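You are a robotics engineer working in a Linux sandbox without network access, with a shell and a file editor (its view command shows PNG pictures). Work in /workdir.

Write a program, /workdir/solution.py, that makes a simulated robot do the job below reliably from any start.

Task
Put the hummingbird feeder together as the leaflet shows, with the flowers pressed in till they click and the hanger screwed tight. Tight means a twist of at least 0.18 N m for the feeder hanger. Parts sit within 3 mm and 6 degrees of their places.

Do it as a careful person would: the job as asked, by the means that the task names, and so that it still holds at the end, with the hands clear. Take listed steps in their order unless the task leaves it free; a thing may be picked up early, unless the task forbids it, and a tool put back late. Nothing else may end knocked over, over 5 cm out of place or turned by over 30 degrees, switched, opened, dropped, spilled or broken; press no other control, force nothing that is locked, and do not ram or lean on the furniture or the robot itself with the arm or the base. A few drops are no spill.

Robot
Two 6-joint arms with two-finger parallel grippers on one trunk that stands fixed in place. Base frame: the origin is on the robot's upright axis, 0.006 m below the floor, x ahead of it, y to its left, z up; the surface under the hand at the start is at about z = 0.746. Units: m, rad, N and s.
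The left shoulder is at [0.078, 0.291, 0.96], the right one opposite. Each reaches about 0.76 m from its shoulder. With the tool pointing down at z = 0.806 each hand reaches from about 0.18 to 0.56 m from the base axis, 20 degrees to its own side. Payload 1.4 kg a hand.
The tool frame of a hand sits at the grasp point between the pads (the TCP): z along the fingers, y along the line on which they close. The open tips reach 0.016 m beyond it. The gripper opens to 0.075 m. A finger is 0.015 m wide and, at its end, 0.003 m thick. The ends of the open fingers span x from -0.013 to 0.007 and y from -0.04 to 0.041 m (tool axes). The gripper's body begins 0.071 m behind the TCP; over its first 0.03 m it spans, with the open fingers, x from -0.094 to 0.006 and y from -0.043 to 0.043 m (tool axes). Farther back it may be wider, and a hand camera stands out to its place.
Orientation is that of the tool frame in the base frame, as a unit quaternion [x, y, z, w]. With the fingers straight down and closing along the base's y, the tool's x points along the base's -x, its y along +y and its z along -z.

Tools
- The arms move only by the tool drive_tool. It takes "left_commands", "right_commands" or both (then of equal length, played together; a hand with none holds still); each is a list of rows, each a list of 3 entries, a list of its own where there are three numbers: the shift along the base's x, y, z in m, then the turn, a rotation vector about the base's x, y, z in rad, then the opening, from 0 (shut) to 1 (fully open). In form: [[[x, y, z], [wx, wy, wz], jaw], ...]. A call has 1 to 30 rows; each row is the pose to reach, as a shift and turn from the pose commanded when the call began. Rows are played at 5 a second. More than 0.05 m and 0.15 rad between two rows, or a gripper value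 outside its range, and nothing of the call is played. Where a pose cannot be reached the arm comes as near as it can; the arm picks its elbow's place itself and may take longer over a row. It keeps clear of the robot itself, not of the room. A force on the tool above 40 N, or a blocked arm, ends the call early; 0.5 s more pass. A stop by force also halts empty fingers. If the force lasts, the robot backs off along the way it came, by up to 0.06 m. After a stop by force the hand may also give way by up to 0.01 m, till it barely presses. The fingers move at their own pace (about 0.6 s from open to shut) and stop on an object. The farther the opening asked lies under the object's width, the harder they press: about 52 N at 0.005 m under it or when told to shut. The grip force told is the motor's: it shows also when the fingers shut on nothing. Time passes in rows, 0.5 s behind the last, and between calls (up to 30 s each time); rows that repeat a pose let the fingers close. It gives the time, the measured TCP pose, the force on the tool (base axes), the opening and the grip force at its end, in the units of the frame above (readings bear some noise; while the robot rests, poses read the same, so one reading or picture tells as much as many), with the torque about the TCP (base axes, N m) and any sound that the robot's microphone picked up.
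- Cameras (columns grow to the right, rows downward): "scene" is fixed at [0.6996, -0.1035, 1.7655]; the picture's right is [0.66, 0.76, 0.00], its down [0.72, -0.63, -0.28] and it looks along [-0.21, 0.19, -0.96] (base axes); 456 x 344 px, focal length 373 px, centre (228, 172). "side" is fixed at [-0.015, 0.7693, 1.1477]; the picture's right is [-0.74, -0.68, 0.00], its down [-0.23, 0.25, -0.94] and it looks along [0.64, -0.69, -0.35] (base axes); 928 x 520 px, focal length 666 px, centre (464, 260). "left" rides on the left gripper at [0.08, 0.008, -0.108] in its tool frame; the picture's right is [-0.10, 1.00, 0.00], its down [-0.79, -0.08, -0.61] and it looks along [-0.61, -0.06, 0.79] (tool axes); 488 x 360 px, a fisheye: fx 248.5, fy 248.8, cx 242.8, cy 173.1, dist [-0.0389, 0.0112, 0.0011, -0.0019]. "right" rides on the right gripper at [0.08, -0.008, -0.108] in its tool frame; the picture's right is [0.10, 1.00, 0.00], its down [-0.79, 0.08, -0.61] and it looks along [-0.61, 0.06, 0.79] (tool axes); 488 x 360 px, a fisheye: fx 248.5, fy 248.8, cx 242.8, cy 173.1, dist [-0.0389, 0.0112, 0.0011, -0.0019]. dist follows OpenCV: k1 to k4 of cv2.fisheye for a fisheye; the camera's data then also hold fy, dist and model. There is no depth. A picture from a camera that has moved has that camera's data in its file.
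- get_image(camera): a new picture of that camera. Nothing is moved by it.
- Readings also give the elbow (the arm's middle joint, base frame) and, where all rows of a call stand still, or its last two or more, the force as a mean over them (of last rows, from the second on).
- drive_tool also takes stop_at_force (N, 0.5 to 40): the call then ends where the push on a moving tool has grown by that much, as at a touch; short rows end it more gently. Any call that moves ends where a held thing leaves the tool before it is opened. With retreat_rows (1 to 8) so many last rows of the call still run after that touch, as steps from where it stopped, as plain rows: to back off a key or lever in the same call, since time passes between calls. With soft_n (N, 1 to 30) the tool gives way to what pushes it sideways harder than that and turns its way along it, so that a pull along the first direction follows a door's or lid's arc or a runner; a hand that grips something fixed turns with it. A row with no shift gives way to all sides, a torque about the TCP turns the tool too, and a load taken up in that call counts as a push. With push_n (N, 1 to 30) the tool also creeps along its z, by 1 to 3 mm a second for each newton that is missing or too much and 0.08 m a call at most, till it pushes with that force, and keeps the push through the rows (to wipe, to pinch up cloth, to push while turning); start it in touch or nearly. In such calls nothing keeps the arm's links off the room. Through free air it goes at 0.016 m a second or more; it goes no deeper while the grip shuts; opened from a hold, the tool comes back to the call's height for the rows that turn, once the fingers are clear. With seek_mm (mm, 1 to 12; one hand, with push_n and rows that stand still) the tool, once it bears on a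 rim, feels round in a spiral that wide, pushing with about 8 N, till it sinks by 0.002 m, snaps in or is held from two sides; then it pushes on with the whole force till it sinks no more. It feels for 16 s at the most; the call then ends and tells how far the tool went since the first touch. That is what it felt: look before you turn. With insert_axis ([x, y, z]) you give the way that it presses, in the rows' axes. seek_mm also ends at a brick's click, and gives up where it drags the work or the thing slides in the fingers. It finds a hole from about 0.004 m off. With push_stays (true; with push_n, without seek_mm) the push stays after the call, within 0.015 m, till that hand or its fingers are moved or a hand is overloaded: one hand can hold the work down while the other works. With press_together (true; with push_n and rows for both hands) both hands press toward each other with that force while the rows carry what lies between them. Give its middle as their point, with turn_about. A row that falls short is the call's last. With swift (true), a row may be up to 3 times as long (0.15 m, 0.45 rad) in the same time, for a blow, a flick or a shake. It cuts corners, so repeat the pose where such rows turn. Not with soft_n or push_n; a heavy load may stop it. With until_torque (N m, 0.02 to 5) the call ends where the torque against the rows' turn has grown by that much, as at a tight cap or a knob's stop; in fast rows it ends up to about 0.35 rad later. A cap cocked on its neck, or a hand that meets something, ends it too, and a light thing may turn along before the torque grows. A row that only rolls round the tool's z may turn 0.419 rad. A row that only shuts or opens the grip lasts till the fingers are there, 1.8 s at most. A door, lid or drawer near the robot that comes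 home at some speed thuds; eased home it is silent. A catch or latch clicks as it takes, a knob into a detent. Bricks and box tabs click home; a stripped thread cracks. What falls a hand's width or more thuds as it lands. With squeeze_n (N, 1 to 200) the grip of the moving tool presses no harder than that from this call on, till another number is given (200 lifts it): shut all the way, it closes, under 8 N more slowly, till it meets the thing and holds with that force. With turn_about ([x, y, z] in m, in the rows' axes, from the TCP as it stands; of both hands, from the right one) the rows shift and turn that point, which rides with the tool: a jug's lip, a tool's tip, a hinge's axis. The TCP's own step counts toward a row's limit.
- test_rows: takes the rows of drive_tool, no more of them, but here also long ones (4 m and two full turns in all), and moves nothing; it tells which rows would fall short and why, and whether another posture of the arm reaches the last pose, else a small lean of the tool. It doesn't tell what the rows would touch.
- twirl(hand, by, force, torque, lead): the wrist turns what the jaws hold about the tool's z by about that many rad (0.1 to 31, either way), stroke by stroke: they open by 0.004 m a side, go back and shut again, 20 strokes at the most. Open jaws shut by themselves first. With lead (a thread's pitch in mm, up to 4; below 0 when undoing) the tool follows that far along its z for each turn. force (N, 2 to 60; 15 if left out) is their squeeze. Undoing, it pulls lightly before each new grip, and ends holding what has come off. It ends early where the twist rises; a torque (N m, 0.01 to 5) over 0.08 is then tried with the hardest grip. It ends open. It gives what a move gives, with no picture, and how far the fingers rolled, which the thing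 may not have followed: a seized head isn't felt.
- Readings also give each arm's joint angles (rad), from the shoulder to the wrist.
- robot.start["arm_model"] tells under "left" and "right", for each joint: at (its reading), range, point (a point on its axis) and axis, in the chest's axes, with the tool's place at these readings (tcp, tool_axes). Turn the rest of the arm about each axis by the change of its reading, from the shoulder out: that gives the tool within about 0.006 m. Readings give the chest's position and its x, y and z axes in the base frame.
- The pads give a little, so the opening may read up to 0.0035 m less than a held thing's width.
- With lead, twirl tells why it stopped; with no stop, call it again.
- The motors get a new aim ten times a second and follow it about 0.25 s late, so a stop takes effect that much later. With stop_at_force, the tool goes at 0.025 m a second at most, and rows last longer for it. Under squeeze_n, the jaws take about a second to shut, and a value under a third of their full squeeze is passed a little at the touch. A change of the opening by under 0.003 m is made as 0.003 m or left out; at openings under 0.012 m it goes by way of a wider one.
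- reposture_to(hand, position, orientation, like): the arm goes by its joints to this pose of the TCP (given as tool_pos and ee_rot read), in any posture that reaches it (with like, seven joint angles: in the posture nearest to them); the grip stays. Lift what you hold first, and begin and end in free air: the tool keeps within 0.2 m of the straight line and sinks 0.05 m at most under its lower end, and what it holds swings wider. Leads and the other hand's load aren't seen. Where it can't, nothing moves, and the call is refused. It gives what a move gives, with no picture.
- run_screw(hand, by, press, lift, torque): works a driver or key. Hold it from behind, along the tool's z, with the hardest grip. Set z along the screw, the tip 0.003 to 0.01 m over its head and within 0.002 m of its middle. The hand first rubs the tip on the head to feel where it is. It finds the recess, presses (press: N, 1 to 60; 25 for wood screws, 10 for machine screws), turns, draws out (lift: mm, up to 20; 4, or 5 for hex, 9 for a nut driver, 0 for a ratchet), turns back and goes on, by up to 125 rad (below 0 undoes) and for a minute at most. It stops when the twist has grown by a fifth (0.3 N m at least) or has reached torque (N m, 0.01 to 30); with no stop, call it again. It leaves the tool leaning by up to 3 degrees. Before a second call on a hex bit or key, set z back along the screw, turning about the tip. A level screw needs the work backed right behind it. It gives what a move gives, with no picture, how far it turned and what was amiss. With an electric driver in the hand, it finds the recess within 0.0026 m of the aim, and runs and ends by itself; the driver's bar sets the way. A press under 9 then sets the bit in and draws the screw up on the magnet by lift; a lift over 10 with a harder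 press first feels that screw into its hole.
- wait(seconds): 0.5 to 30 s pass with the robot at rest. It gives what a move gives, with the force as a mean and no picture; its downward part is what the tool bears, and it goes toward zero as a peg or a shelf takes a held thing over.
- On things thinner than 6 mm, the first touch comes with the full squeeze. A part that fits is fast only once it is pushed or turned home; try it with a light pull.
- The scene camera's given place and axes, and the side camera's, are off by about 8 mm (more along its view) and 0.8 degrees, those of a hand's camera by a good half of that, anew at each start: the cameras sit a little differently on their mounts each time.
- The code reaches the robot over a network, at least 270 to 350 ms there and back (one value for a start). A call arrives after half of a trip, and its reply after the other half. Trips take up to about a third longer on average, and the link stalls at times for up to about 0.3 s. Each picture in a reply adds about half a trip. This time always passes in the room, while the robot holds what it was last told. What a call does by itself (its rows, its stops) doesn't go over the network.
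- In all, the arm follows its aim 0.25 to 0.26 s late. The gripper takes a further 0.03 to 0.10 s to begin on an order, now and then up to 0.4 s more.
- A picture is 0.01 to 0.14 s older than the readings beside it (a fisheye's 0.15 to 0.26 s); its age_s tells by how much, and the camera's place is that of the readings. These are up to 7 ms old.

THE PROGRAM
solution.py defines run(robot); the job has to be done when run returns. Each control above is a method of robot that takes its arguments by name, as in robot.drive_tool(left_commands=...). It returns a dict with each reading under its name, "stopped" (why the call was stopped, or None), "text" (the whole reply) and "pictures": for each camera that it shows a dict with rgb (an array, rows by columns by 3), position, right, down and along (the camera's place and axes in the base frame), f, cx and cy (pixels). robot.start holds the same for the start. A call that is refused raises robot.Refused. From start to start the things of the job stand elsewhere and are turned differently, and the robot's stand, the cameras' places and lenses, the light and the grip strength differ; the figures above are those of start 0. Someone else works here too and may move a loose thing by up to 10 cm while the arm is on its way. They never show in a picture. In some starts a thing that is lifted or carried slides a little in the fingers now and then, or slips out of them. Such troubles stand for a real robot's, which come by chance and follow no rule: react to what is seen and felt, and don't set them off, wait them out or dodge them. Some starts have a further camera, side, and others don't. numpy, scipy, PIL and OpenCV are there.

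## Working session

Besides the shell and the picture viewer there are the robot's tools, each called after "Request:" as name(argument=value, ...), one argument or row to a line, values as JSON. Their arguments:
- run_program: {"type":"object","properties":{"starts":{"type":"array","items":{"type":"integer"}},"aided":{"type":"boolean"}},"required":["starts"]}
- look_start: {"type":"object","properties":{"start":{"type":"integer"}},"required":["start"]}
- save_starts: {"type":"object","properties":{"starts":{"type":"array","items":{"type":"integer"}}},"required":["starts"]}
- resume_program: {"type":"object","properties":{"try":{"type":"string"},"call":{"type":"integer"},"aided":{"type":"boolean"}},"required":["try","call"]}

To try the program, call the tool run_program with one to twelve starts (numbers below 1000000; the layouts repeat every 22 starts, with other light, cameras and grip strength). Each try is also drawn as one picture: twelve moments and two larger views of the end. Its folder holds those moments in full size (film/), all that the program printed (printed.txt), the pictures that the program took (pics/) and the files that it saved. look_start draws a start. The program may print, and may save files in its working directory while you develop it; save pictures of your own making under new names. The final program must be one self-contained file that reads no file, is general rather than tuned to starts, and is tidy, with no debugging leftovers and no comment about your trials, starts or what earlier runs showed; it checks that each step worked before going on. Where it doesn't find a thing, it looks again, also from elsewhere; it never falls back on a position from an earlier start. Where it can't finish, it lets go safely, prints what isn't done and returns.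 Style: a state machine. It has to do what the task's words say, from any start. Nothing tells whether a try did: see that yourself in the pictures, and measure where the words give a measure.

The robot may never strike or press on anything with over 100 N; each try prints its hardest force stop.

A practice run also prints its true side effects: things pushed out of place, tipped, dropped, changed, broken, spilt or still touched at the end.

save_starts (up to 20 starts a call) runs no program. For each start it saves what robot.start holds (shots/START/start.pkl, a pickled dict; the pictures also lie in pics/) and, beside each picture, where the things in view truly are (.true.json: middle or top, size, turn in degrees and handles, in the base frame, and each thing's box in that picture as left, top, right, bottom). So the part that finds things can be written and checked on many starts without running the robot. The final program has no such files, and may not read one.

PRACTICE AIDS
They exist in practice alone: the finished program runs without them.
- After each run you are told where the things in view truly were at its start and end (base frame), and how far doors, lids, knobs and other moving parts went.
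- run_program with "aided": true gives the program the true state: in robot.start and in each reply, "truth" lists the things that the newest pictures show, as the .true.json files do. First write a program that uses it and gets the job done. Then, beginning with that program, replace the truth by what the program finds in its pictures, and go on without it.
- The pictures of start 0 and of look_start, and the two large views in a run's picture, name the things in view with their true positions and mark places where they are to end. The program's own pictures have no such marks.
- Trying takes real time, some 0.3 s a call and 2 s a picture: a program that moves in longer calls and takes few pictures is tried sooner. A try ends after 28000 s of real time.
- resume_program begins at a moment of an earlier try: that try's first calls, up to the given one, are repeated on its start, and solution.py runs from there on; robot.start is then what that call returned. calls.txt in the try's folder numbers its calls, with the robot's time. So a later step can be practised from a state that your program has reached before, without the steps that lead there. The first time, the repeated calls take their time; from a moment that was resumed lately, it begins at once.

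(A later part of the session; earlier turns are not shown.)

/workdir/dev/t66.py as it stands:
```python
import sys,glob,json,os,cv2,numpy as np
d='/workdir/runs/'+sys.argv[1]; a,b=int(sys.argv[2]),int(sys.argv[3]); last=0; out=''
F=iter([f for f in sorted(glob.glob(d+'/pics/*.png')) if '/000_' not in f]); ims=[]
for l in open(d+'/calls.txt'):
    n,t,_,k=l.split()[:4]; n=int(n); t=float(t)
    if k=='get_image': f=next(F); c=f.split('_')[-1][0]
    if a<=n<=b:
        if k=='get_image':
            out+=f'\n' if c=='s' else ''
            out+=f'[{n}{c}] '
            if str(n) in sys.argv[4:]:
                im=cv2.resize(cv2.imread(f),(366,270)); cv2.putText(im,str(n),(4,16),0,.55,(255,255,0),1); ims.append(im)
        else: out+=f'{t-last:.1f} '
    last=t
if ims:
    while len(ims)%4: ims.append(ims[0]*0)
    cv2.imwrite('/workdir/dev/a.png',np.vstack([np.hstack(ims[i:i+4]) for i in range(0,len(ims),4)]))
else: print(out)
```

Request:
run_program(
  starts=[7040,7041,7042,7043,7044,7045,7046,7047,7048,7049,7050],
)

```text
start 7040: the program ran to its end; ended at 955 s after 483 calls; force stops 0; side effects: none; picture: runs/064_start7040/film.png
truly, at the start (base frame, m): feeder dish middle [0.564, 0.195, 0.782], turned 179.0 degrees; feeder cover middle [0.413, 0.406, 0.757], turned -171.0 degrees; ant guard middle [0.691, 0.015, 0.75], turned 79.0 degrees; feeder flower middle [0.54, 0.05, 0.753], turned 109.0 degrees; feeder flower middle [0.574, -0.005, 0.753], turned 52.0 degrees; feeder flower middle [0.377, -0.046, 0.753], turned -145.0 degrees; feeder flower middle [0.529, -0.257, 0.753], turned 62.0 degrees; feeder flower middle [0.404, -0.225, 0.753], turned -165.0 degrees; feeder hanger middle [0.384, 0.131, 0.751], turned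 11.0 degrees
truly, at the end (base frame, m): feeder dish middle [0.321, 0.581, 0.782], turned -157.0 degrees; feeder cover middle [0.32, 0.581, 0.78], turned -174.0 degrees; ant guard middle [0.32, 0.581, 0.803], turned 114.0 degrees; feeder flower middle [0.354, 0.611, 0.776], turned 150.0 degrees; feeder flower middle [0.276, 0.576, 0.776], turned 120.0 degrees; feeder flower middle [0.302, 0.622, 0.776], turned 115.0 degrees; feeder flower middle [0.359, 0.559, 0.776], turned 177.0 degrees; feeder flower middle [0.311, 0.537, 0.776], turned -154.0 degrees; feeder hanger middle [0.321, 0.581, 0.848], turned -177.0 degrees
approach: the flower is not where it was
The feeder is put together.

start 7041: the program ran to its end; ended at 979 s after 484 calls; force stops 0; side effects: none; picture: runs/064_start7041/film.png
truly, at the start (base frame, m): feeder dish middle [0.477, 0.077, 0.778], turned -88.0 degrees; feeder cover middle [0.49, 0.303, 0.753], turned -60.0 degrees; ant guard middle [0.425, -0.314, 0.745], turned -163.0 degrees; feeder flower middle [0.697, -0.206, 0.749], turned -32.0 degrees; feeder flower middle [0.57, -0.054, 0.749], turned -128.0 degrees; feeder flower middle [0.645, -0.03, 0.749], turned 26.0 degrees; feeder flower middle [0.65, -0.097, 0.749], turned 143.0 degrees; feeder flower middle [0.384, -0.239, 0.749], turned -129.0 degrees; feeder hanger middle [0.405, -0.104, 0.747], turned -45.0 degrees
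truly, at the end (base frame, m): feeder dish middle [0.352, 0.034, 0.778], turned -139.0 degrees; feeder cover middle [0.352, 0.034, 0.776], turned -141.0 degrees; ant guard middle [0.352, 0.033, 0.799], turned -164.0 degrees; feeder flower middle [0.314, 0.058, 0.772], turned 2.0 degrees; feeder flower middle [0.397, 0.036, 0.772], turned -133.0 degrees; feeder flower middle [0.363, 0.077, 0.772], turned 24.0 degrees; feeder flower middle [0.367, -0.008, 0.772], turned -156.0 degrees; feeder flower middle [0.316, 0.006, 0.772], turned -110.0 degrees; feeder hanger middle [0.352, 0.034, 0.844], turned -26.0 degrees
grasp: stopped in row 7 (right hand): the held thing left the tool; the commanded pose is now the measured one
insert: stopped in row 5 (right hand): the held thing left the tool; the commanded pose is now the measured one
The feeder is put together.

start 7042: the program ran to its end; ended at 577 s after 347 calls; force stops 0; side effects: none; picture: runs/064_start7042/film.png
truly, at the start (base frame, m): feeder dish middle [0.49, -0.049, 0.782], turned 84.0 degrees; feeder cover middle [0.557, 0.22, 0.757], turned -96.0 degrees; ant guard middle [0.575, -0.434, 0.75], turned 156.0 degrees; feeder flower middle [0.518, -0.185, 0.753], turned -111.0 degrees; feeder flower middle [0.434, -0.416, 0.753], turned 87.0 degrees; feeder flower middle [0.744, -0.135, 0.753], turned -86.0 degrees; feeder flower middle [0.361, -0.205, 0.753], turned -26.0 degrees; feeder flower middle [0.746, -0.068, 0.753], turned -141.0 degrees; feeder hanger middle [0.599, -0.282, 0.751], turned -10.0 degrees
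truly, at the end (base frame, m): feeder dish middle [0.339, -0.03, 0.782], turned 99.0 degrees; feeder cover middle [0.34, -0.031, 0.78], turned -135.0 degrees; ant guard middle [0.575, -0.434, 0.75], turned 156.0 degrees; feeder flower middle [0.308, -0.062, 0.776], turned -82.0 degrees; feeder flower middle [0.384, -0.024, 0.776], turned 149.0 degrees; feeder flower middle [0.36, -0.071, 0.776], turned -71.0 degrees; feeder flower middle [0.347, 0.013, 0.776], turned 3.0 degrees; feeder flower middle [0.77, 0.005, 0.751], turned -173.0 degrees; feeder hanger middle [0.599, -0.282, 0.751], turned -10.0 degrees
approach: the flower is not where it was
approach: no way to take up the flower
approach: no way to take up the flower
approach: no way to take up the flower
approach: no way to take up the flower
approach: no way to take up the flower
approach: no way to take up the flower
approach: no way to take up the flower
approach: no way to take up the flower
approach: no way to take up the flower
approach: no way to take up the flower
approach: no way to take up the flower
approach: no way to take up the flower
approach: no way to take up the flower
approach: no way to take up the flower
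approach: no way to take up the flower
approach: no way to take up the flower
approach: no way to take up the flower
approach: no way to take up the flower
approach: no way to take up the flower
approach: no way to take up the flower
approach: no way to take up the flower
approach: no way to take up the flower
approach: no way to take up the flower
approach: no way to take up the flower
Not done: flower, ant guard, hanger

start 7043: the program ran to its end; ended at 880 s after 425 calls; force stops 0; side effects: none; picture: runs/064_start7043/film.png
truly, at the start (base frame, m): feeder dish middle [0.613, 0.114, 0.771], turned -156.0 degrees; feeder cover middle [0.552, 0.355, 0.746], turned 151.0 degrees; ant guard middle [0.456, -0.103, 0.738], turned -103.0 degrees; feeder flower middle [0.576, -0.043, 0.742], turned 48.0 degrees; feeder flower middle [0.469, -0.222, 0.742], turned -140.0 degrees; feeder flower middle [0.403, 0.128, 0.742], turned 46.0 degrees; feeder flower middle [0.371, 0.061, 0.742], turned -66.0 degrees; feeder flower middle [0.453, 0.062, 0.742], turned -76.0 degrees; feeder hanger middle [0.664, -0.259, 0.74], turned -120.0 degrees
truly, at the end (base frame, m): feeder dish middle [0.306, -0.091, 0.771], turned 125.0 degrees; feeder cover middle [0.306, -0.092, 0.769], turned 55.0 degrees; ant guard middle [0.306, -0.091, 0.792], turned -123.0 degrees; feeder flower middle [0.263, -0.106, 0.765], turned 55.0 degrees; feeder flower middle [0.332, -0.055, 0.765], turned -129.0 degrees; feeder flower middle [0.279, -0.055, 0.765], turned -20.0 degrees; feeder flower middle [0.349, -0.105, 0.765], turned -97.0 degrees; feeder flower middle [0.307, -0.137, 0.765], turned -154.0 degrees; feeder hanger middle [0.306, -0.091,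 0.837], turned 55.0 degrees
The feeder is put together.

start 7044: the program ran to its end; ended at 858 s after 460 calls; force stops 0; side effects: none; picture: runs/064_start7044/film.png
truly, at the start (base frame, m): feeder dish middle [0.503, 0.139, 0.785], turned 176.0 degrees; feeder cover middle [0.398, 0.366, 0.76], turned 119.0 degrees; ant guard middle [0.538, -0.024, 0.752], turned -143.0 degrees; feeder flower middle [0.484, -0.281, 0.756], turned 119.0 degrees; feeder flower middle [0.529, -0.145, 0.756], turned 102.0 degrees; feeder flower middle [0.647, -0.262, 0.756], turned 119.0 degrees; feeder flower middle [0.726, -0.092, 0.756], turned -6.0 degrees; feeder flower middle [0.34, -0.072, 0.756], turned -45.0 degrees; feeder hanger middle [0.419, -0.05, 0.754], turned -31.0 degrees
truly, at the end (base frame, m): feeder dish middle [0.306, 0.079, 0.785], turned 109.0 degrees; feeder cover middle [0.306, 0.079, 0.783], turned 19.0 degrees; ant guard middle [0.306, 0.078, 0.806], turned -149.0 degrees; feeder flower middle [0.28, 0.042, 0.779], turned 112.0 degrees; feeder flower middle [0.348, 0.093, 0.779], turned 127.0 degrees; feeder flower middle [0.305, 0.124, 0.779], turned 172.0 degrees; feeder flower middle [0.263, 0.092, 0.779], turned 16.0 degrees; feeder flower middle [0.333, 0.043, 0.779], turned -68.0 degrees; feeder hanger middle [0.306, 0.079, 0.851], turned 165.0 degrees
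approach: no way to take up the flower
approach: no way to take up the flower
The feeder is put together.

start 7045: the program ran to its end; ended at 777 s after 400 calls; force stops 0; side effects: none; picture: runs/064_start7045/film.png
truly, at the start (base frame, m): feeder dish middle [0.54, 0.209, 0.78], turned 91.0 degrees; feeder cover middle [0.536, 0.422, 0.755], turned 70.0 degrees; ant guard middle [0.51, -0.017, 0.748], turned -32.0 degrees; feeder flower middle [0.291, 0.061, 0.751], turned -15.0 degrees; feeder flower middle [0.515, 0.057, 0.751], turned -159.0 degrees; feeder flower middle [0.471, -0.207, 0.751], turned 160.0 degrees; feeder flower middle [0.361, 0.158, 0.751], turned 158.0 degrees; feeder flower middle [0.372, -0.144, 0.751], turned 105.0 degrees; feeder hanger middle [0.378, -0.253, 0.749], turned -38.0 degrees
truly, at the end (base frame, m): feeder dish middle [0.353, 0.302, 0.78], turned 63.0 degrees; feeder cover middle [0.354, 0.302, 0.778], turned 9.0 degrees; ant guard middle [0.353, 0.302, 0.802], turned -48.0 degrees; feeder flower middle [0.374, 0.262, 0.774], turned 1.0 degrees; feeder flower middle [0.313, 0.322, 0.774], turned -117.0 degrees; feeder flower middle [0.36, 0.346, 0.774], turned 97.0 degrees; feeder flower middle [0.398, 0.309, 0.774], turned 158.0 degrees; feeder flower middle [0.322, 0.27, 0.774], turned 76.0 degrees; feeder hanger middle [0.353, 0.302, 0.846], turned 106.0 degrees
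The feeder is put together.

start 7046: the program ran to its end; ended at 827 s after 445 calls; force stops 0; side effects: none; picture: runs/064_start7046/film.png
truly, at the start (base frame, m): feeder dish middle [0.39, 0.226, 0.78], turned -15.0 degrees; feeder cover middle [0.523, 0.504, 0.755], turned 24.0 degrees; ant guard middle [0.626, -0.094, 0.747], turned -133.0 degrees; feeder flower middle [0.502, 0.104, 0.751], turned 3.0 degrees; feeder flower middle [0.524, -0.124, 0.751], turned -6.0 degrees; feeder flower middle [0.596, -0.005, 0.751], turned -11.0 degrees; feeder flower middle [0.537, -0.24, 0.751], turned -119.0 degrees; feeder flower middle [0.44, 0.025, 0.751], turned -130.0 degrees; feeder hanger middle [0.335, 0.003, 0.749], turned 77.0 degrees
truly, at the end (base frame, m): feeder dish middle [0.313, -0.152, 0.78], turned -116.0 degrees; feeder cover middle [0.312, -0.152, 0.778], turned -137.0 degrees; ant guard middle [0.312, -0.152, 0.801], turned -179.0 degrees; feeder flower middle [0.321, -0.108, 0.774], turned -150.0 degrees; feeder flower middle [0.279, -0.182, 0.774], turned -20.0 degrees; feeder flower middle [0.273, -0.13, 0.774], turned -26.0 degrees; feeder flower middle [0.331, -0.193, 0.774], turned -148.0 degrees; feeder flower middle [0.357, -0.147, 0.774], turned -173.0 degrees; feeder hanger middle [0.313, -0.152, 0.846], turned 144.0 degrees
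The feeder is put together.

start 7047: the program ran to its end; ended at 823 s after 436 calls; force stops 0; side effects: none; picture: runs/064_start7047/film.png
truly, at the start (base frame, m): feeder dish middle [0.377, 0.112, 0.784], turned -43.0 degrees; feeder cover middle [0.724, 0.317, 0.759], turned 100.0 degrees; ant guard middle [0.491, -0.278, 0.751], turned -126.0 degrees; feeder flower middle [0.59, -0.196, 0.755], turned -84.0 degrees; feeder flower middle [0.578, -0.125, 0.755], turned -60.0 degrees; feeder flower middle [0.546, 0.118, 0.755], turned -73.0 degrees; feeder flower middle [0.364, -0.078, 0.755], turned 40.0 degrees; feeder flower middle [0.435, -0.061, 0.755], turned 163.0 degrees; feeder hanger middle [0.655, 0.009, 0.753], turned 48.0 degrees
truly, at the end (base frame, m): feeder dish middle [0.397, 0.098, 0.784], turned -62.0 degrees; feeder cover middle [0.396, 0.099, 0.782], turned 46.0 degrees; ant guard middle [0.396, 0.099, 0.805], turned -105.0 degrees; feeder flower middle [0.375, 0.139, 0.778], turned -15.0 degrees; feeder flower middle [0.428, 0.131, 0.778], turned -51.0 degrees; feeder flower middle [0.39, 0.054, 0.778], turned -123.0 degrees; feeder flower middle [0.437, 0.079, 0.778], turned 34.0 degrees; feeder flower middle [0.352, 0.091, 0.778], turned -171.0 degrees; feeder hanger middle [0.397, 0.098, 0.85], turned 118.0 degrees
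The feeder is put together.

start 7048: the program ran to its end; ended at 916 s after 495 calls; force stops 0; side effects: none; picture: runs/064_start7048/film.png
truly, at the start (base frame, m): feeder dish middle [0.469, -0.039, 0.777], turned 60.0 degrees; feeder cover middle [0.534, 0.217, 0.752], turned -106.0 degrees; ant guard middle [0.52, -0.228, 0.744], turned -26.0 degrees; feeder flower middle [0.452, -0.383, 0.748], turned -19.0 degrees; feeder flower middle [0.577, -0.358, 0.748], turned -104.0 degrees; feeder flower middle [0.603, -0.233, 0.748], turned 158.0 degrees; feeder flower middle [0.686, -0.284, 0.748], turned -123.0 degrees; feeder flower middle [0.692, -0.177, 0.748], turned -32.0 degrees; feeder hanger middle [0.554, -0.428, 0.746], turned 169.0 degrees
truly, at the end (base frame, m): feeder dish middle [0.296, -0.02, 0.777], turned 58.0 degrees; feeder cover middle [0.295, -0.02, 0.775], turned -166.0 degrees; ant guard middle [0.296, -0.02, 0.798], turned -11.0 degrees; feeder flower middle [0.337, -0.037, 0.771], turned 98.0 degrees; feeder flower middle [0.324, 0.015, 0.771], turned -80.0 degrees; feeder flower middle [0.252, -0.031, 0.771], turned -147.0 degrees; feeder flower middle [0.292, -0.065, 0.771], turned -81.0 degrees; feeder flower middle [0.272, 0.018, 0.771], turned 46.0 degrees; feeder hanger middle [0.296, -0.02, 0.843], turned 165.0 degrees
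insert: the cover has slid in the fingers
screw: the fingers missed the hanger
The feeder is put together.

start 7049: the program ran to its end; ended at 859 s after 446 calls; force stops 0; side effects: none; picture: runs/064_start7049/film.png
truly, at the start (base frame, m): feeder dish middle [0.622, 0.173, 0.79], turned 0.0 degrees; feeder cover middle [0.582, 0.402, 0.765], turned 53.0 degrees; ant guard middle [0.605, -0.02, 0.758], turned 171.0 degrees; feeder flower middle [0.396, -0.163, 0.761], turned 60.0 degrees; feeder flower middle [0.347, 0.022, 0.761], turned 68.0 degrees; feeder flower middle [0.56, -0.233, 0.761], turned -164.0 degrees; feeder flower middle [0.524, -0.253, 0.761], turned -22.0 degrees; feeder flower middle [0.322, -0.299, 0.761], turned 172.0 degrees; feeder hanger middle [0.407, 0.164, 0.759], turned 19.0 degrees
truly, at the end (base frame, m): feeder dish middle [0.283, -0.091, 0.79], turned -85.0 degrees; feeder cover middle [0.283, -0.091, 0.788], turned -72.0 degrees; ant guard middle [0.283, -0.091, 0.812], turned 158.0 degrees; feeder flower middle [0.246, -0.118, 0.785], turned 73.0 degrees; feeder flower middle [0.297, -0.134, 0.785], turned 6.0 degrees; feeder flower middle [0.246, -0.065, 0.785], turned 174.0 degrees; feeder flower middle [0.296, -0.048, 0.785], turned -98.0 degrees; feeder flower middle [0.328, -0.091, 0.785], turned -175.0 degrees; feeder hanger middle [0.283, -0.091, 0.857], turned -45.0 degrees
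The feeder is put together.

start 7050: the program ran to its end; ended at 774 s after 417 calls; force stops 0; side effects: none; picture: runs/064_start7050/film.png
truly, at the start (base frame, m): feeder dish middle [0.469, 0.11, 0.786], turned -103.0 degrees; feeder cover middle [0.448, 0.407, 0.761], turned 151.0 degrees; ant guard middle [0.536, -0.15, 0.753], turned 119.0 degrees; feeder flower middle [0.673, 0.042, 0.757], turned -83.0 degrees; feeder flower middle [0.615, 0.039, 0.757], turned -162.0 degrees; feeder flower middle [0.417, -0.146, 0.757], turned 122.0 degrees; feeder flower middle [0.348, -0.036, 0.757], turned 103.0 degrees; feeder flower middle [0.263, -0.026, 0.757], turned -24.0 degrees; feeder hanger middle [0.677, 0.18, 0.755], turned -138.0 degrees
truly, at the end (base frame, m): feeder dish middle [0.319, 0.13, 0.786], turned -133.0 degrees; feeder cover middle [0.318, 0.13, 0.784], turned 83.0 degrees; ant guard middle [0.319, 0.13, 0.807], turned 132.0 degrees; feeder flower middle [0.278, 0.149, 0.78], turned 157.0 degrees; feeder flower middle [0.324, 0.175, 0.78], turned 134.0 degrees; feeder flower middle [0.287, 0.097, 0.78], turned 136.0 degrees; feeder flower middle [0.363, 0.138, 0.78], turned 117.0 degrees; feeder flower middle [0.34, 0.09, 0.78], turned -26.0 degrees; feeder hanger middle [0.319, 0.13, 0.852], turned -46.0 degrees
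grasp: the flower is not between the fingers
The feeder is put together.
```

View /workdir/runs/064_start7042/film.png

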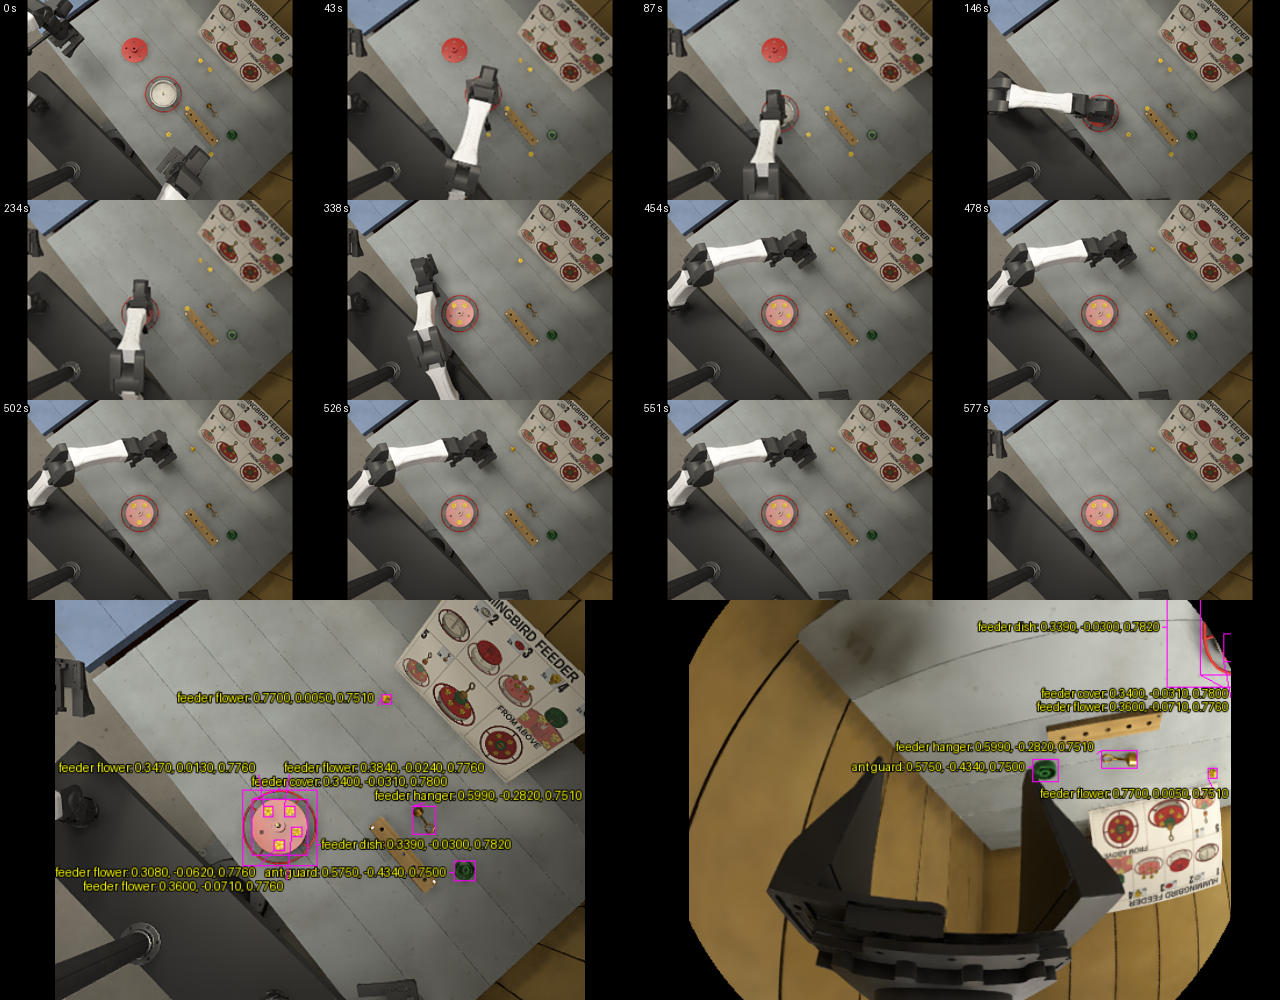

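```bash
cd /workdir; cp solution.py dev/final_064.py; cp -r src dev/src_064; cat src/g_plan.py; sed -n 250,272p src/i_job.py
```

```text
# ---------------------------------------------------------------------------
# Planning grasps and regrasps
#
# In a proper grasp the fingers close on a level line across a part's axis.  Pitch and tilt
# are angles about that line, so the grasp keeps their difference, its lean.
# ---------------------------------------------------------------------------
# Where a part is held: how high on its axis, how wide it is there, and that point's tool x and z.
Grip = namedtuple("Grip", "height width ahead depth")


def grips_in_mm(table):
    return {shape: Grip(*np.multiply(grip, MM)) for shape, grip in table.items()}


GRIPS = grips_in_mm({DISH: (66, 10, 0, 9), COVER: (24, 31, 0, 7), FLOWER: (21.5, 24, 1, 10.5),
                     GUARD: (12, 48, 0, 10), HANGER: (11.5, 28, 0, 8)})
FOOT_GRIPS = grips_in_mm({FLOWER: (12.3, 24, -4, 6.5), GUARD: (4, 48, -2, 7)})        # from the underside
STUD_GRIP = Grip(77.5 * MM, 5 * MM, 2 * MM, 11.5 * MM)
RAKE_GRIP = Grip(0, 0, 2 * MM, 9.5 * MM)
# Tilts (degrees) at which a part may be let go over the table, and the tilts it then settles at.
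RELEASES = {DISH: {0: 0}, COVER: {0: 0}, FLOWER: {0: 0, 75: 75, 90: 75, 100: 75},
            GUARD: {0: 0, 10: 0, 25: 0, 90: 90, 100: 90}, HANGER: {0: 0, 15: 0, 20: 0, 25: 0, 100: 100}}
YAWS = np.arange(-180, 180, 15) * DEG
PITCHES = np.arange(-40, 61, 5) * DEG
REGRASP_COST = 4.0
HOVER = 0.05


class Hold(namedtuple("Hold", "point yaw pitch tilt grip roll cost arm gap", defaults=(0.0, 0.0, None, 0.0))):
    """A way to hold a part: the point between the fingers, the tool's angles and the part's tilt."""

    @property
    def tool(self):
        axes = tool_axes(self.yaw, self.pitch, self.roll)
        return pose(self.point - axes @ [self.grip.ahead, 0, self.grip.depth], axes)

    @property
    def opening(self):
        return self.grip.width + self.gap

    @property
    def grasp(self):
        return self.arm, round((self.pitch - self.tilt) / (5 * DEG)) % 72

    def dearer(self, cost):
        return self._replace(cost=self.cost + cost)


def tilt_along(at, yaw):
    """A part's tilt, positive where its foot points along the yaw."""
    return np.arctan2(-at[0, 2] * np.cos(yaw) - at[1, 2] * np.sin(yaw), at[2, 2])


def over(value, limit, scale):
    return (np.maximum(value - limit, 0) / scale)**2


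class Planner:
    """Finds the cheapest chain of grasps that brings one part to where it is wanted."""

    def __init__(self, world, part):
        self.world, self.part, self.shape = world, part, part.shape
        self.tight, self.roomy = Relief(world, 2.5 * MM, part), Relief(world, 8 * MM, part)
        rod_covered = self.shape is DISH and any(guard.holder for guard in world.all(GUARD))
        self.grip = STUD_GRIP if rod_covered else GRIPS[self.shape]
        self.next = {}           # grasp -> (cost to the end, hold in which it is let go, whether that is the goal)

    def hold(self, at, yaw, pitch):
        tilt = tilt_along(at, yaw)
        from_foot = self.shape in FOOT_GRIPS and abs(wrap(pitch - tilt)) > 100 * DEG
        grip = FOOT_GRIPS[self.shape] if from_foot else self.grip
        return Hold(at[:3, 3] + at[:3, 2] * grip.height, yaw, pitch, tilt, grip)

    def holds(self, at, yaws=YAWS, pitches=PITCHES):
        """The ways in which the arms can hold the part at this pose."""
        return self.rate([self.hold(at, yaw, pitch) for yaw in yaws for pitch in pitches])

    def rate(self, holds):
        """Keeps the holds that are within reach and clear, each with its arm, finger gap and cost."""
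        tools = np.reshape([hold.tool for hold in holds], (-1, 4, 4))
        rooms, elbows = {}, {}
        for arm in self.world.arms.values():
            joints, room = arm.posture(np.array([tools, pose(EZ * HOVER) @ tools]))
            rooms[arm], elbows[arm] = np.minimum(room[0], room[1] + 0.04), joints[..., 2].min(0)
        some = np.flatnonzero(np.maximum(*rooms.values()) > 0.01)
        crowding, gaps = np.full(len(holds), np.inf), np.zeros(len(holds))
        for cost, relief, gap in ((0, self.roomy, 20 * MM), (1, self.tight, 16 * MM), (2.5, self.tight, 9 * MM)):
            clear = relief.clearance(tools[some], gripper_at(GRIPS[self.shape].width + gap).points) > 1.5 * MM
            crowding[some[clear]], gaps[some[clear]], some = cost, gap, some[~clear]
        rated = []
        for arm, room in rooms.items():
            for i in np.flatnonzero((room > 0.01) & (crowding < np.inf)):
                hold, bearing = holds[i], arm.kinematics.bearing(holds[i].point)
                if arm.keeps_apart(tools[i]):
                    eyes = apply(tools[i], arm.mount[:3, 3]) + np.outer([0, HOVER], EZ)
                    blind = PLATFORM.hides(hold.point, eyes, 4 * MM).any()
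                    cost = (crowding[i] + 4 * blind + 0.1 / (room[i] + 0.04) + 0.25 * wrap(hold.yaw - bearing)**2
                            + ((hold.pitch - 8 * DEG) / (45 * DEG))**4
                            + over(0.9, elbows[arm][i], 0.25) + over(0.62, elbows[arm][i], 0.08)
                            + 1.5 * sum(norm((tools[i] - tool) * [1, 1, 1, 10]) < 0.5 for tool in self.part.failures))
                    rated.append(hold._replace(arm=arm, gap=gaps[i]).dearer(cost))
        return rated

    @cached_property
    def spots(self):
        """Some free places on the table, each the roomiest of its neighbourhood."""
        places = self.world.table_places()
        room = self.tight.room(places)
        worth = (np.minimum(room, self.shape.extent + 0.07) - 0.2 * np.abs(self.world.reach(places) - 0.35)
                 - 0.06 * norm(places - self.world.middle(self.world.one(DISH))[:2], axis=1))
        worth[room < self.shape.radius + (0.06 if self.shape is HANGER else 0.02)] = -1
        spots = []
        while len(spots) < 10 and worth.max() > -1:
            spots.append(places[worth.argmax()])
            worth[norm(places - spots[-1], axis=1) < 0.09] = -1
        return spots

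    def offer(self, hold, cost, final):
        if cost < self.next.get(hold.grasp, (np.inf,))[0]:
            self.next[hold.grasp] = cost, hold, final

    def cost_from(self, hold):
        return hold.cost + self.next.get(hold.grasp, (np.inf,))[0]

    def add_goals(self, holds):
        for hold in holds:
            self.offer(hold, hold.cost, True)

    def add_regrasps(self):
        """Adds the ways that put the part down on the table and take it up again."""
        releases = {sign * a: sign * b for a, b in RELEASES[self.shape].items() for sign in (1, -1)}
        stops = []
        for tilt, rest in releases.items():
            at = self.shape.resting((0, 0), self.world.table + 3 * MM * (tilt != rest), tilt * DEG, -np.pi / 2)
            holds = [self.hold(at, 0, pitch) for pitch in PITCHES]
            for hold in self.rate([hold._replace(point=np.array([*spot, hold.point[2]]), yaw=yaw)
                                   for spot in self.spots for yaw in YAWS for hold in holds]):
                heading = round(hold.yaw / DEG + 180 * (rest < 0)) % 360 if rest else None
                stops.append((hold, (*hold.point[:2], heading), abs(tilt - rest)))
        for _ in range(3):
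            onward = {}
            for hold, place, fall in stops:
                if not fall:
                    onward[place] = min(onward.get(place, np.inf), self.cost_from(hold))
            for hold, place, fall in stops:
                self.offer(hold, hold.cost + REGRASP_COST + (fall / 15)**2 + onward.get(place, np.inf), False)

    def best_pick(self):
        """The best proper grasp of the part where it lies, or None."""
        at = self.world.pose(self.part)
        heading = np.arctan2(at[1, 2], at[0, 2])
        holds = self.holds(at, YAWS if abs(at[2, 2]) > 0.98 else [heading, heading + np.pi])
        if min(map(self.cost_from, holds), default=0) > REGRASP_COST + 1:
            self.add_regrasps()
        return min((hold for hold in holds if self.cost_from(hold) < np.inf), key=self.cost_from, default=None)

    def best_release(self, held):
        """For a part in the hand: the hold in which to let it go, or None, and whether that is the goal."""
        if self.cost_from(held._replace(cost=0)) > REGRASP_COST + 1:
            self.add_regrasps()
        return self.next.get(held.grasp, (0, None, False))[1:]

    def pinches(self):
        """All the ways to get the part between the fingers, proper or not, the cheapest first."""
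        world, at, grip = self.world, self.world.pose(self.part), GRIPS[self.shape]
        grip = grip._replace(height={FLOWER: 15 * MM, GUARD: 8 * MM, HANGER: 9 * MM}.get(self.shape, grip.height))
        centre = apply(at, EZ * grip.height)
        bearing = min(world.arms.values(), key=lambda arm: arm.kinematics.distance(centre)).kinematics.bearing(centre)
        rolls = {FLOWER: (0, 20, 28, 36, 44), GUARD: (0, 8, 15)}.get(self.shape, (0,))
        angles = {*product(range(-180, 180, 15), range(-40, 60, 10), [0]),
                  *product((0, -8, 8, -20, 20), [20, 35, 45, *range(50, 70, 2)], {*rolls, *np.negative(rolls)})}
        holds = self.rate([
            Hold(centre + EZ * rise * MM, bearing + swing * DEG, pitch * DEG, 0,
                 grip._replace(depth=grip.depth + short * MM), roll * DEG, rise / 4 + short / 2 + (roll / 40)**2)
            for (swing, pitch, roll), rise, short in product(angles, (0, 2, 4), (0, 3))])
        for hold in sorted(holds, key=lambda hold: hold.cost):
            fingers = apply(inv(at) @ hold.tool, gripper_at(hold.opening - 4 * MM).points)
            if all(hull.distance(fingers).min() > 0 for hull in self.shape.screens):
                yield hold

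    def best_drop(self, pick, height, within):
        """The hold that sets a part down on a free place as it was picked, held so high over the table."""
        kinematics, places = pick.arm.kinematics, self.world.table_places()[::3]
        reach, way = kinematics.distance(places), norm(places - self.world.middle(self.part)[:2], axis=1)
        room = np.minimum(self.tight.room(places) - self.shape.extent * (2 if self.shape is HANGER else 1), 0.07)
        cost = over(reach, 0.4, 0.1) + over(0.3, reach, 0.05) - room / 0.02 + way / 0.2
        drops = self.rate([
            pick._replace(point=np.r_[places[i], self.world.table + height], cost=cost[i],
                          yaw=kinematics.bearing(places[i]) + swing * DEG)
            for i in sorted(np.flatnonzero((room > 0.01) & (reach < within)), key=cost.item)[:400]
            for swing in (0, -40, 40)])
        return min((drop for drop in drops if drop.arm is pick.arm), key=lambda hold: hold.cost, default=None)

    def best_haul(self):
        """For a part beyond a proper grasp: a pinch with which it can be brought to a better place."""
        at = self.world.pose(self.part)
        foot = apply(at, self.shape.points)[:, 2].min()
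        for pick in islice(self.pinches(), 10):
            if self.best_drop(pick, pick.point[2] - foot, max(self.world.reach(pick.point) - 0.05, 0.45)):
                return pick
        return None

    def best_rake(self):
        """For a part at the very end of the reach: the fingertips laid flat over its top, to draw it nearer."""
        points = apply(self.world.pose(self.part), self.shape.points)
        top = points[points[:, 2] > points[:, 2].max() - 2 * MM].mean(0) + EZ * 4 * MM
        ways = product(self.world.arms.values(), range(58, 76, 2), (-75, 75)) if self.world.reach(top) > 0.64 else []
        holds = self.rate([Hold(top, arm.kinematics.bearing(top), pitch * DEG, 0, RAKE_GRIP, roll * DEG, 8)
                           for arm, pitch, roll in ways])
        return min(holds, key=lambda hold: hold.cost, default=None)


        for height in (18 * MM, 9 * MM):
            self.settle(arm, moved(self.grasp_pose(), EZ * height), 2 * MM, 3)
            self.look(arm, part)
        tool, reach = self.grasp_pose(), world.reach(world.middle(part))
        way = -0.05 * rot(EZ * self.pick.yaw)[:, 0]
        self.glide(arm, tool, 0.003, free=False)
        self.bear_down(arm, 1.2)
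        self.glide(arm, moved(tool, way), 0.005, push=1.2, free=False)
        self.bear_down(arm, 0)
        self.rise(arm, HOVER)
        world.put_down(part, moved(world.pose(part), way), 8)
        if not self.scout(arm.name).support(part) or world.reach(world.middle(part)) > reach - 0.01:
            raise Setback(f"the {part.shape.name} has not slid along with the fingertips")
        return State.CHOOSE

    def grasp(self):
        part, arm = self.part, self.arm
        self.servos[arm].opening = self.pick.opening
        stops = ((40, 3), (24, 1.5), (12, 1.5), (0, 1.5)) if self.pick.roll else ((16, 2.5), (0, 1.2))
        for back, tolerance in np.multiply(stops, MM):
            for _ in range(3):
                self.settle(arm, self.grasp_pose(back), tolerance, 4)
                seen = self.look(arm, part)[part].support > (0.4 if back else 0.25)
```

```bash
cd /workdir/dev; python3 t66.py 064_start7042 100 260; echo; awk '$1%10==0' ../runs/064_start7042/calls.txt | sed -n 10,27p | tr '\n' ';'; sed -n '/^class Kinematics/,$p' ../src/a_geometry.py; cat ../src/f_relief.py
```

```text
1.2 1.7 1.6 1.6 1.2 2.2 [106r] 
[107s] 5.7 [109r] 3.6 [111r] 2.2 [113r] 3.0 1.2 2.2 [117r] 5.3 [119r] 2.6 [121r] 1.6 1.2 [124r] 1.6 1.2 1.2 2.3 1.4 3.1 1.2 1.7 1.6 1.7 1.2 2.1 [137r] 
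[138s] 3.9 [140r] 3.6 [142r] 2.3 [144r] 2.7 1.2 2.2 [148r] 3.9 [150r] 2.8 [152r] 1.6 1.2 [155r] 1.5 2.3 1.3 1.6 1.9 1.6 1.2 2.0 [164r] 
[165s] 8.2 [167r] 3.7 1.3 [170r] 2.3 1.3 1.4 1.3 [175r] 2.8 1.2 2.3 [179r] 8.0 [181r] 2.6 2.0 1.7 1.2 3.1 [187r] 
[188s] 7.6 2.1 3.3 [192l] 3.6 [194l] 2.4 [196l] 2.9 1.2 2.2 [200l] 4.8 [202l] 2.9 [204l] 1.6 1.2 [207l] 1.6 1.2 2.3 1.4 1.3 1.6 1.7 1.6 1.2 2.1 [218l] 
[219s] 7.1 6.3 [222r] 4.5 1.0 2.9 [226r] 
[227s] 2.3 1.1 6.0 5.8 [232l] 2.2 [234l] 
[235s] 2.2 1.1 1.8 [239l] 
[240s] 2.3 1.0 1.6 [244l] 
[245s] 2.3 1.0 1.6 [249l] 
[250s] 2.4 1.0 1.8 [254l] 
[255s] 2.3 1.0 1.8 [259l] 
[260s] 

100 187.5 s drive_tool;110 206.4 s drive_tool;120 224.1 s drive_tool;130 238.4 s drive_tool;140 253.0 s get_image;150 270.3 s get_image;160 285.2 s drive_tool;170 304.6 s get_image;180 325.8 s drive_tool;190 347.4 s drive_tool;200 364.3 s get_image;210 380.8 s drive_tool;220 399.9 s drive_tool;230 426.1 s drive_tool;240 442.3 s get_image;250 454.0 s get_image;260 466.2 s get_image;270 478.3 s get_image;class Kinematics:
    """Forward and closed-form inverse kinematics of one arm."""

    USED = [0, 1, 3, 4, 5, 6]
    ZERO = np.array([0, 0, np.pi / 2, 0, np.pi / 2, 0])    # upper arm up, the rest straight ahead

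    def __init__(self, start, hand):
        model = start["arm_model"][hand]
        chest = np.array(start["chest position"], float)
        self.range = np.array(model["range"])[self.USED]
        self.zero = np.array(model["at"])[self.USED]
        self.points = np.array(model["point"])[self.USED] + chest
        self.axes = unit(np.array(model["axis"])[self.USED])
        axes = Rotation.from_matrix(np.array(model["tool_axes"]).T).as_matrix()
        self.tool = pose(np.array(model["tcp"]) + chest, axes)
        tool, points, axes = self.chain(self.ZERO)
        self.zero, self.points, self.axes = self.ZERO, points, np.round(axes)
        self.tool = pose(tool[:3, 3], np.round(tool[:3, :3]))
        self.base = points[0]
        self.wrist = apply(inv(self.tool), [points[4, 0], points[3, 1], points[3, 2]])

    def chain(self, q):
        """The tool's pose, and a point on and the direction of each joint's axis."""
        r, t = np.eye(3), np.zeros(3)
        points, axes = np.empty((6, 3)), np.empty((6, 3))
        for i in range(6):
            points[i], axes[i] = r @ self.points[i] + t, r @ self.axes[i]
            r = r @ rot(self.axes[i] * (q[i] - self.zero[i]))
            t = points[i] - r @ self.points[i]
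        return pose(t, r) @ self.tool, points, axes

    def jacobian(self, q):
        tool, points, axes = self.chain(q)
        return np.vstack([cross(axes, tool[:3, 3] - points).T, axes.T])

    def solve(self, tools, offsets=0.0):
        """Joint angles for (..., 4, 4) tool poses, and the least room (rad) to any limit."""
        p = self.points
        x, z = tools[..., :3, 0], tools[..., :3, 2]
        wrist = tools[..., :3, 3] + tools[..., :3, :3] @ self.wrist - [p[0, 0], p[0, 1], p[1, 2]]
        yaw = np.arctan2(wrist[..., 1], wrist[..., 0])
        ahead = np.stack([np.cos(yaw), np.sin(yaw), 0 * yaw], -1)
        aside = np.stack([-np.sin(yaw), np.cos(yaw), 0 * yaw], -1)
        pitch = np.arctan2(-z[..., 2], (z * ahead).sum(-1))
        swing = np.arcsin(np.clip((z * aside).sum(-1), -1, 1))
        under = -ahead * np.sin(pitch)[..., None] - EZ * np.cos(pitch)[..., None]
        roll = np.arctan2((cross(under, x) * z).sum(-1), (under * x).sum(-1))
        link = p[4, 0] - p[3, 0]
        r = np.hypot(wrist[..., 0], wrist[..., 1]) - (p[1, 0] - p[0, 0]) - link * np.cos(pitch)
        h = wrist[..., 2] + link * np.sin(pitch)
        upper, fore, span = norm(p[2] - p[1]), norm(p[3] - p[2]), np.hypot(r, h)
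        bend = np.arccos(np.clip((span**2 - upper**2 - fore**2) / (2 * upper * fore), -1, 1))
        lean = np.arctan2(r, h) - np.arctan2(fore * np.sin(bend), upper + fore * np.cos(bend))
        elbow = bend - np.arctan2(p[3, 0] - p[2, 0], p[3, 2] - p[2, 2])
        q = np.stack([yaw, lean, elbow, pitch - lean - elbow, swing, roll], -1)
        q = q * self.axes.sum(1) + self.ZERO - offsets
        room = np.minimum(q - self.range[:, 0], self.range[:, 1] - q).min(-1)
        return q, np.minimum(room, bend - 0.2 - 10 * np.maximum(span - upper - fore, 0))

    def bearing(self, point):
        return np.arctan2(point[1] - self.base[1], point[0] - self.base[0])

    def distance(self, point):
        return norm(np.asarray(point)[..., :2] - self.base[:2], axis=-1)


# ---------------------------------------------------------------------------
# Free room over the table
# ---------------------------------------------------------------------------
class Relief:
    """Height map of all that is in the way; every outline has a sloping margin."""

    CELL, CORNER, CELLS, SLOPE = 2 * MM, np.array([-0.6, -1.2]), (900, 1200), 6

    def __init__(self, world, margin, *without):
        self.table, self.margin = world.table, margin
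        self.heights = np.full(self.CELLS, world.table, np.float32)
        for point, inward in world.walls():
            xs, ys = (np.float32((self.CORNER[i] + np.arange(self.CELLS[i]) * self.CELL - point[i]) * inward[i])
                      for i in (0, 1))
            np.maximum(self.heights, 100 * (xs[:, None] + ys + 0.022 + margin) + world.table, out=self.heights)
        self.add(PLATFORM.corners, slope=100)
        for arm in world.arms.values():
            self.add(circle(55, 1000, 12, arm.kinematics.base / MM))
        for part in world.parts:
            if part not in without and not any(map(part.rides_on, [*without, *world.arms.values()])):
                for corners in part.shape.solids:
                    self.add(apply(world.pose(part), corners), 40 if part.shape is LEAFLET else self.SLOPE)

    def cell(self, xy):
        return np.clip(np.rint((xy - self.CORNER) / self.CELL).astype(int), 0, np.array(self.CELLS) - 1)

    def add(self, corners, slope=SLOPE):
        """Adds a convex solid and all that lies under it."""
        hull = Hull(np.vstack([corners, corners * [1, 1, 0]]))
        roofs, walls = hull.planes[hull.planes[:, 2] > 0.3], hull.planes[np.abs(hull.planes[:, 2]) < 1e-4]
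        top = corners[:, 2].max()
        wide = self.margin + max(top - self.table, 0) / slope
        low, high = self.cell(corners[:, :2].min(0) - wide), self.cell(corners[:, :2].max(0) + wide) + 1
        xy = np.moveaxis(np.mgrid[low[0]:high[0], low[1]:high[1]], 0, -1) * self.CELL + self.CORNER
        roof = (-(xy @ roofs[:, :2].T + roofs[:, 3] - self.margin) / roofs[:, 2]).min(-1, initial=top)
        outside = np.maximum((xy @ walls[:, :2].T + walls[:, 3]).max(-1) - self.margin, 0)
        patch = self.heights[low[0]:high[0], low[1]:high[1]]
        patch[:] = np.maximum(patch, roof - slope * outside)

    def room(self, places):
        """How far each place is from the nearest thing."""
        cells = self.cell(places)
        free = (self.heights < self.table + 1 * MM).astype(np.uint8)
        return cv2.distanceTransform(free, cv2.DIST_L2, 5)[cells[:, 0], cells[:, 1]] * self.CELL

    def clearance(self, poses, points):
        """The least height of the points over the relief, for each of (N, 4, 4) poses."""
        points = points @ poses[:, :3, :3].transpose(0, 2, 1) + poses[:, None, :3, 3]
        cells = self.cell(points[..., :2])
        return (points[..., 2] - self.heights[cells[..., 0], cells[..., 1]]).min(1)
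```

```bash
cd /workdir/dev; python3 t66.py 064_start7042 100 260 138 165 167 170 175 179 188 219 222 226 232 234
```

```text
(no output)
```

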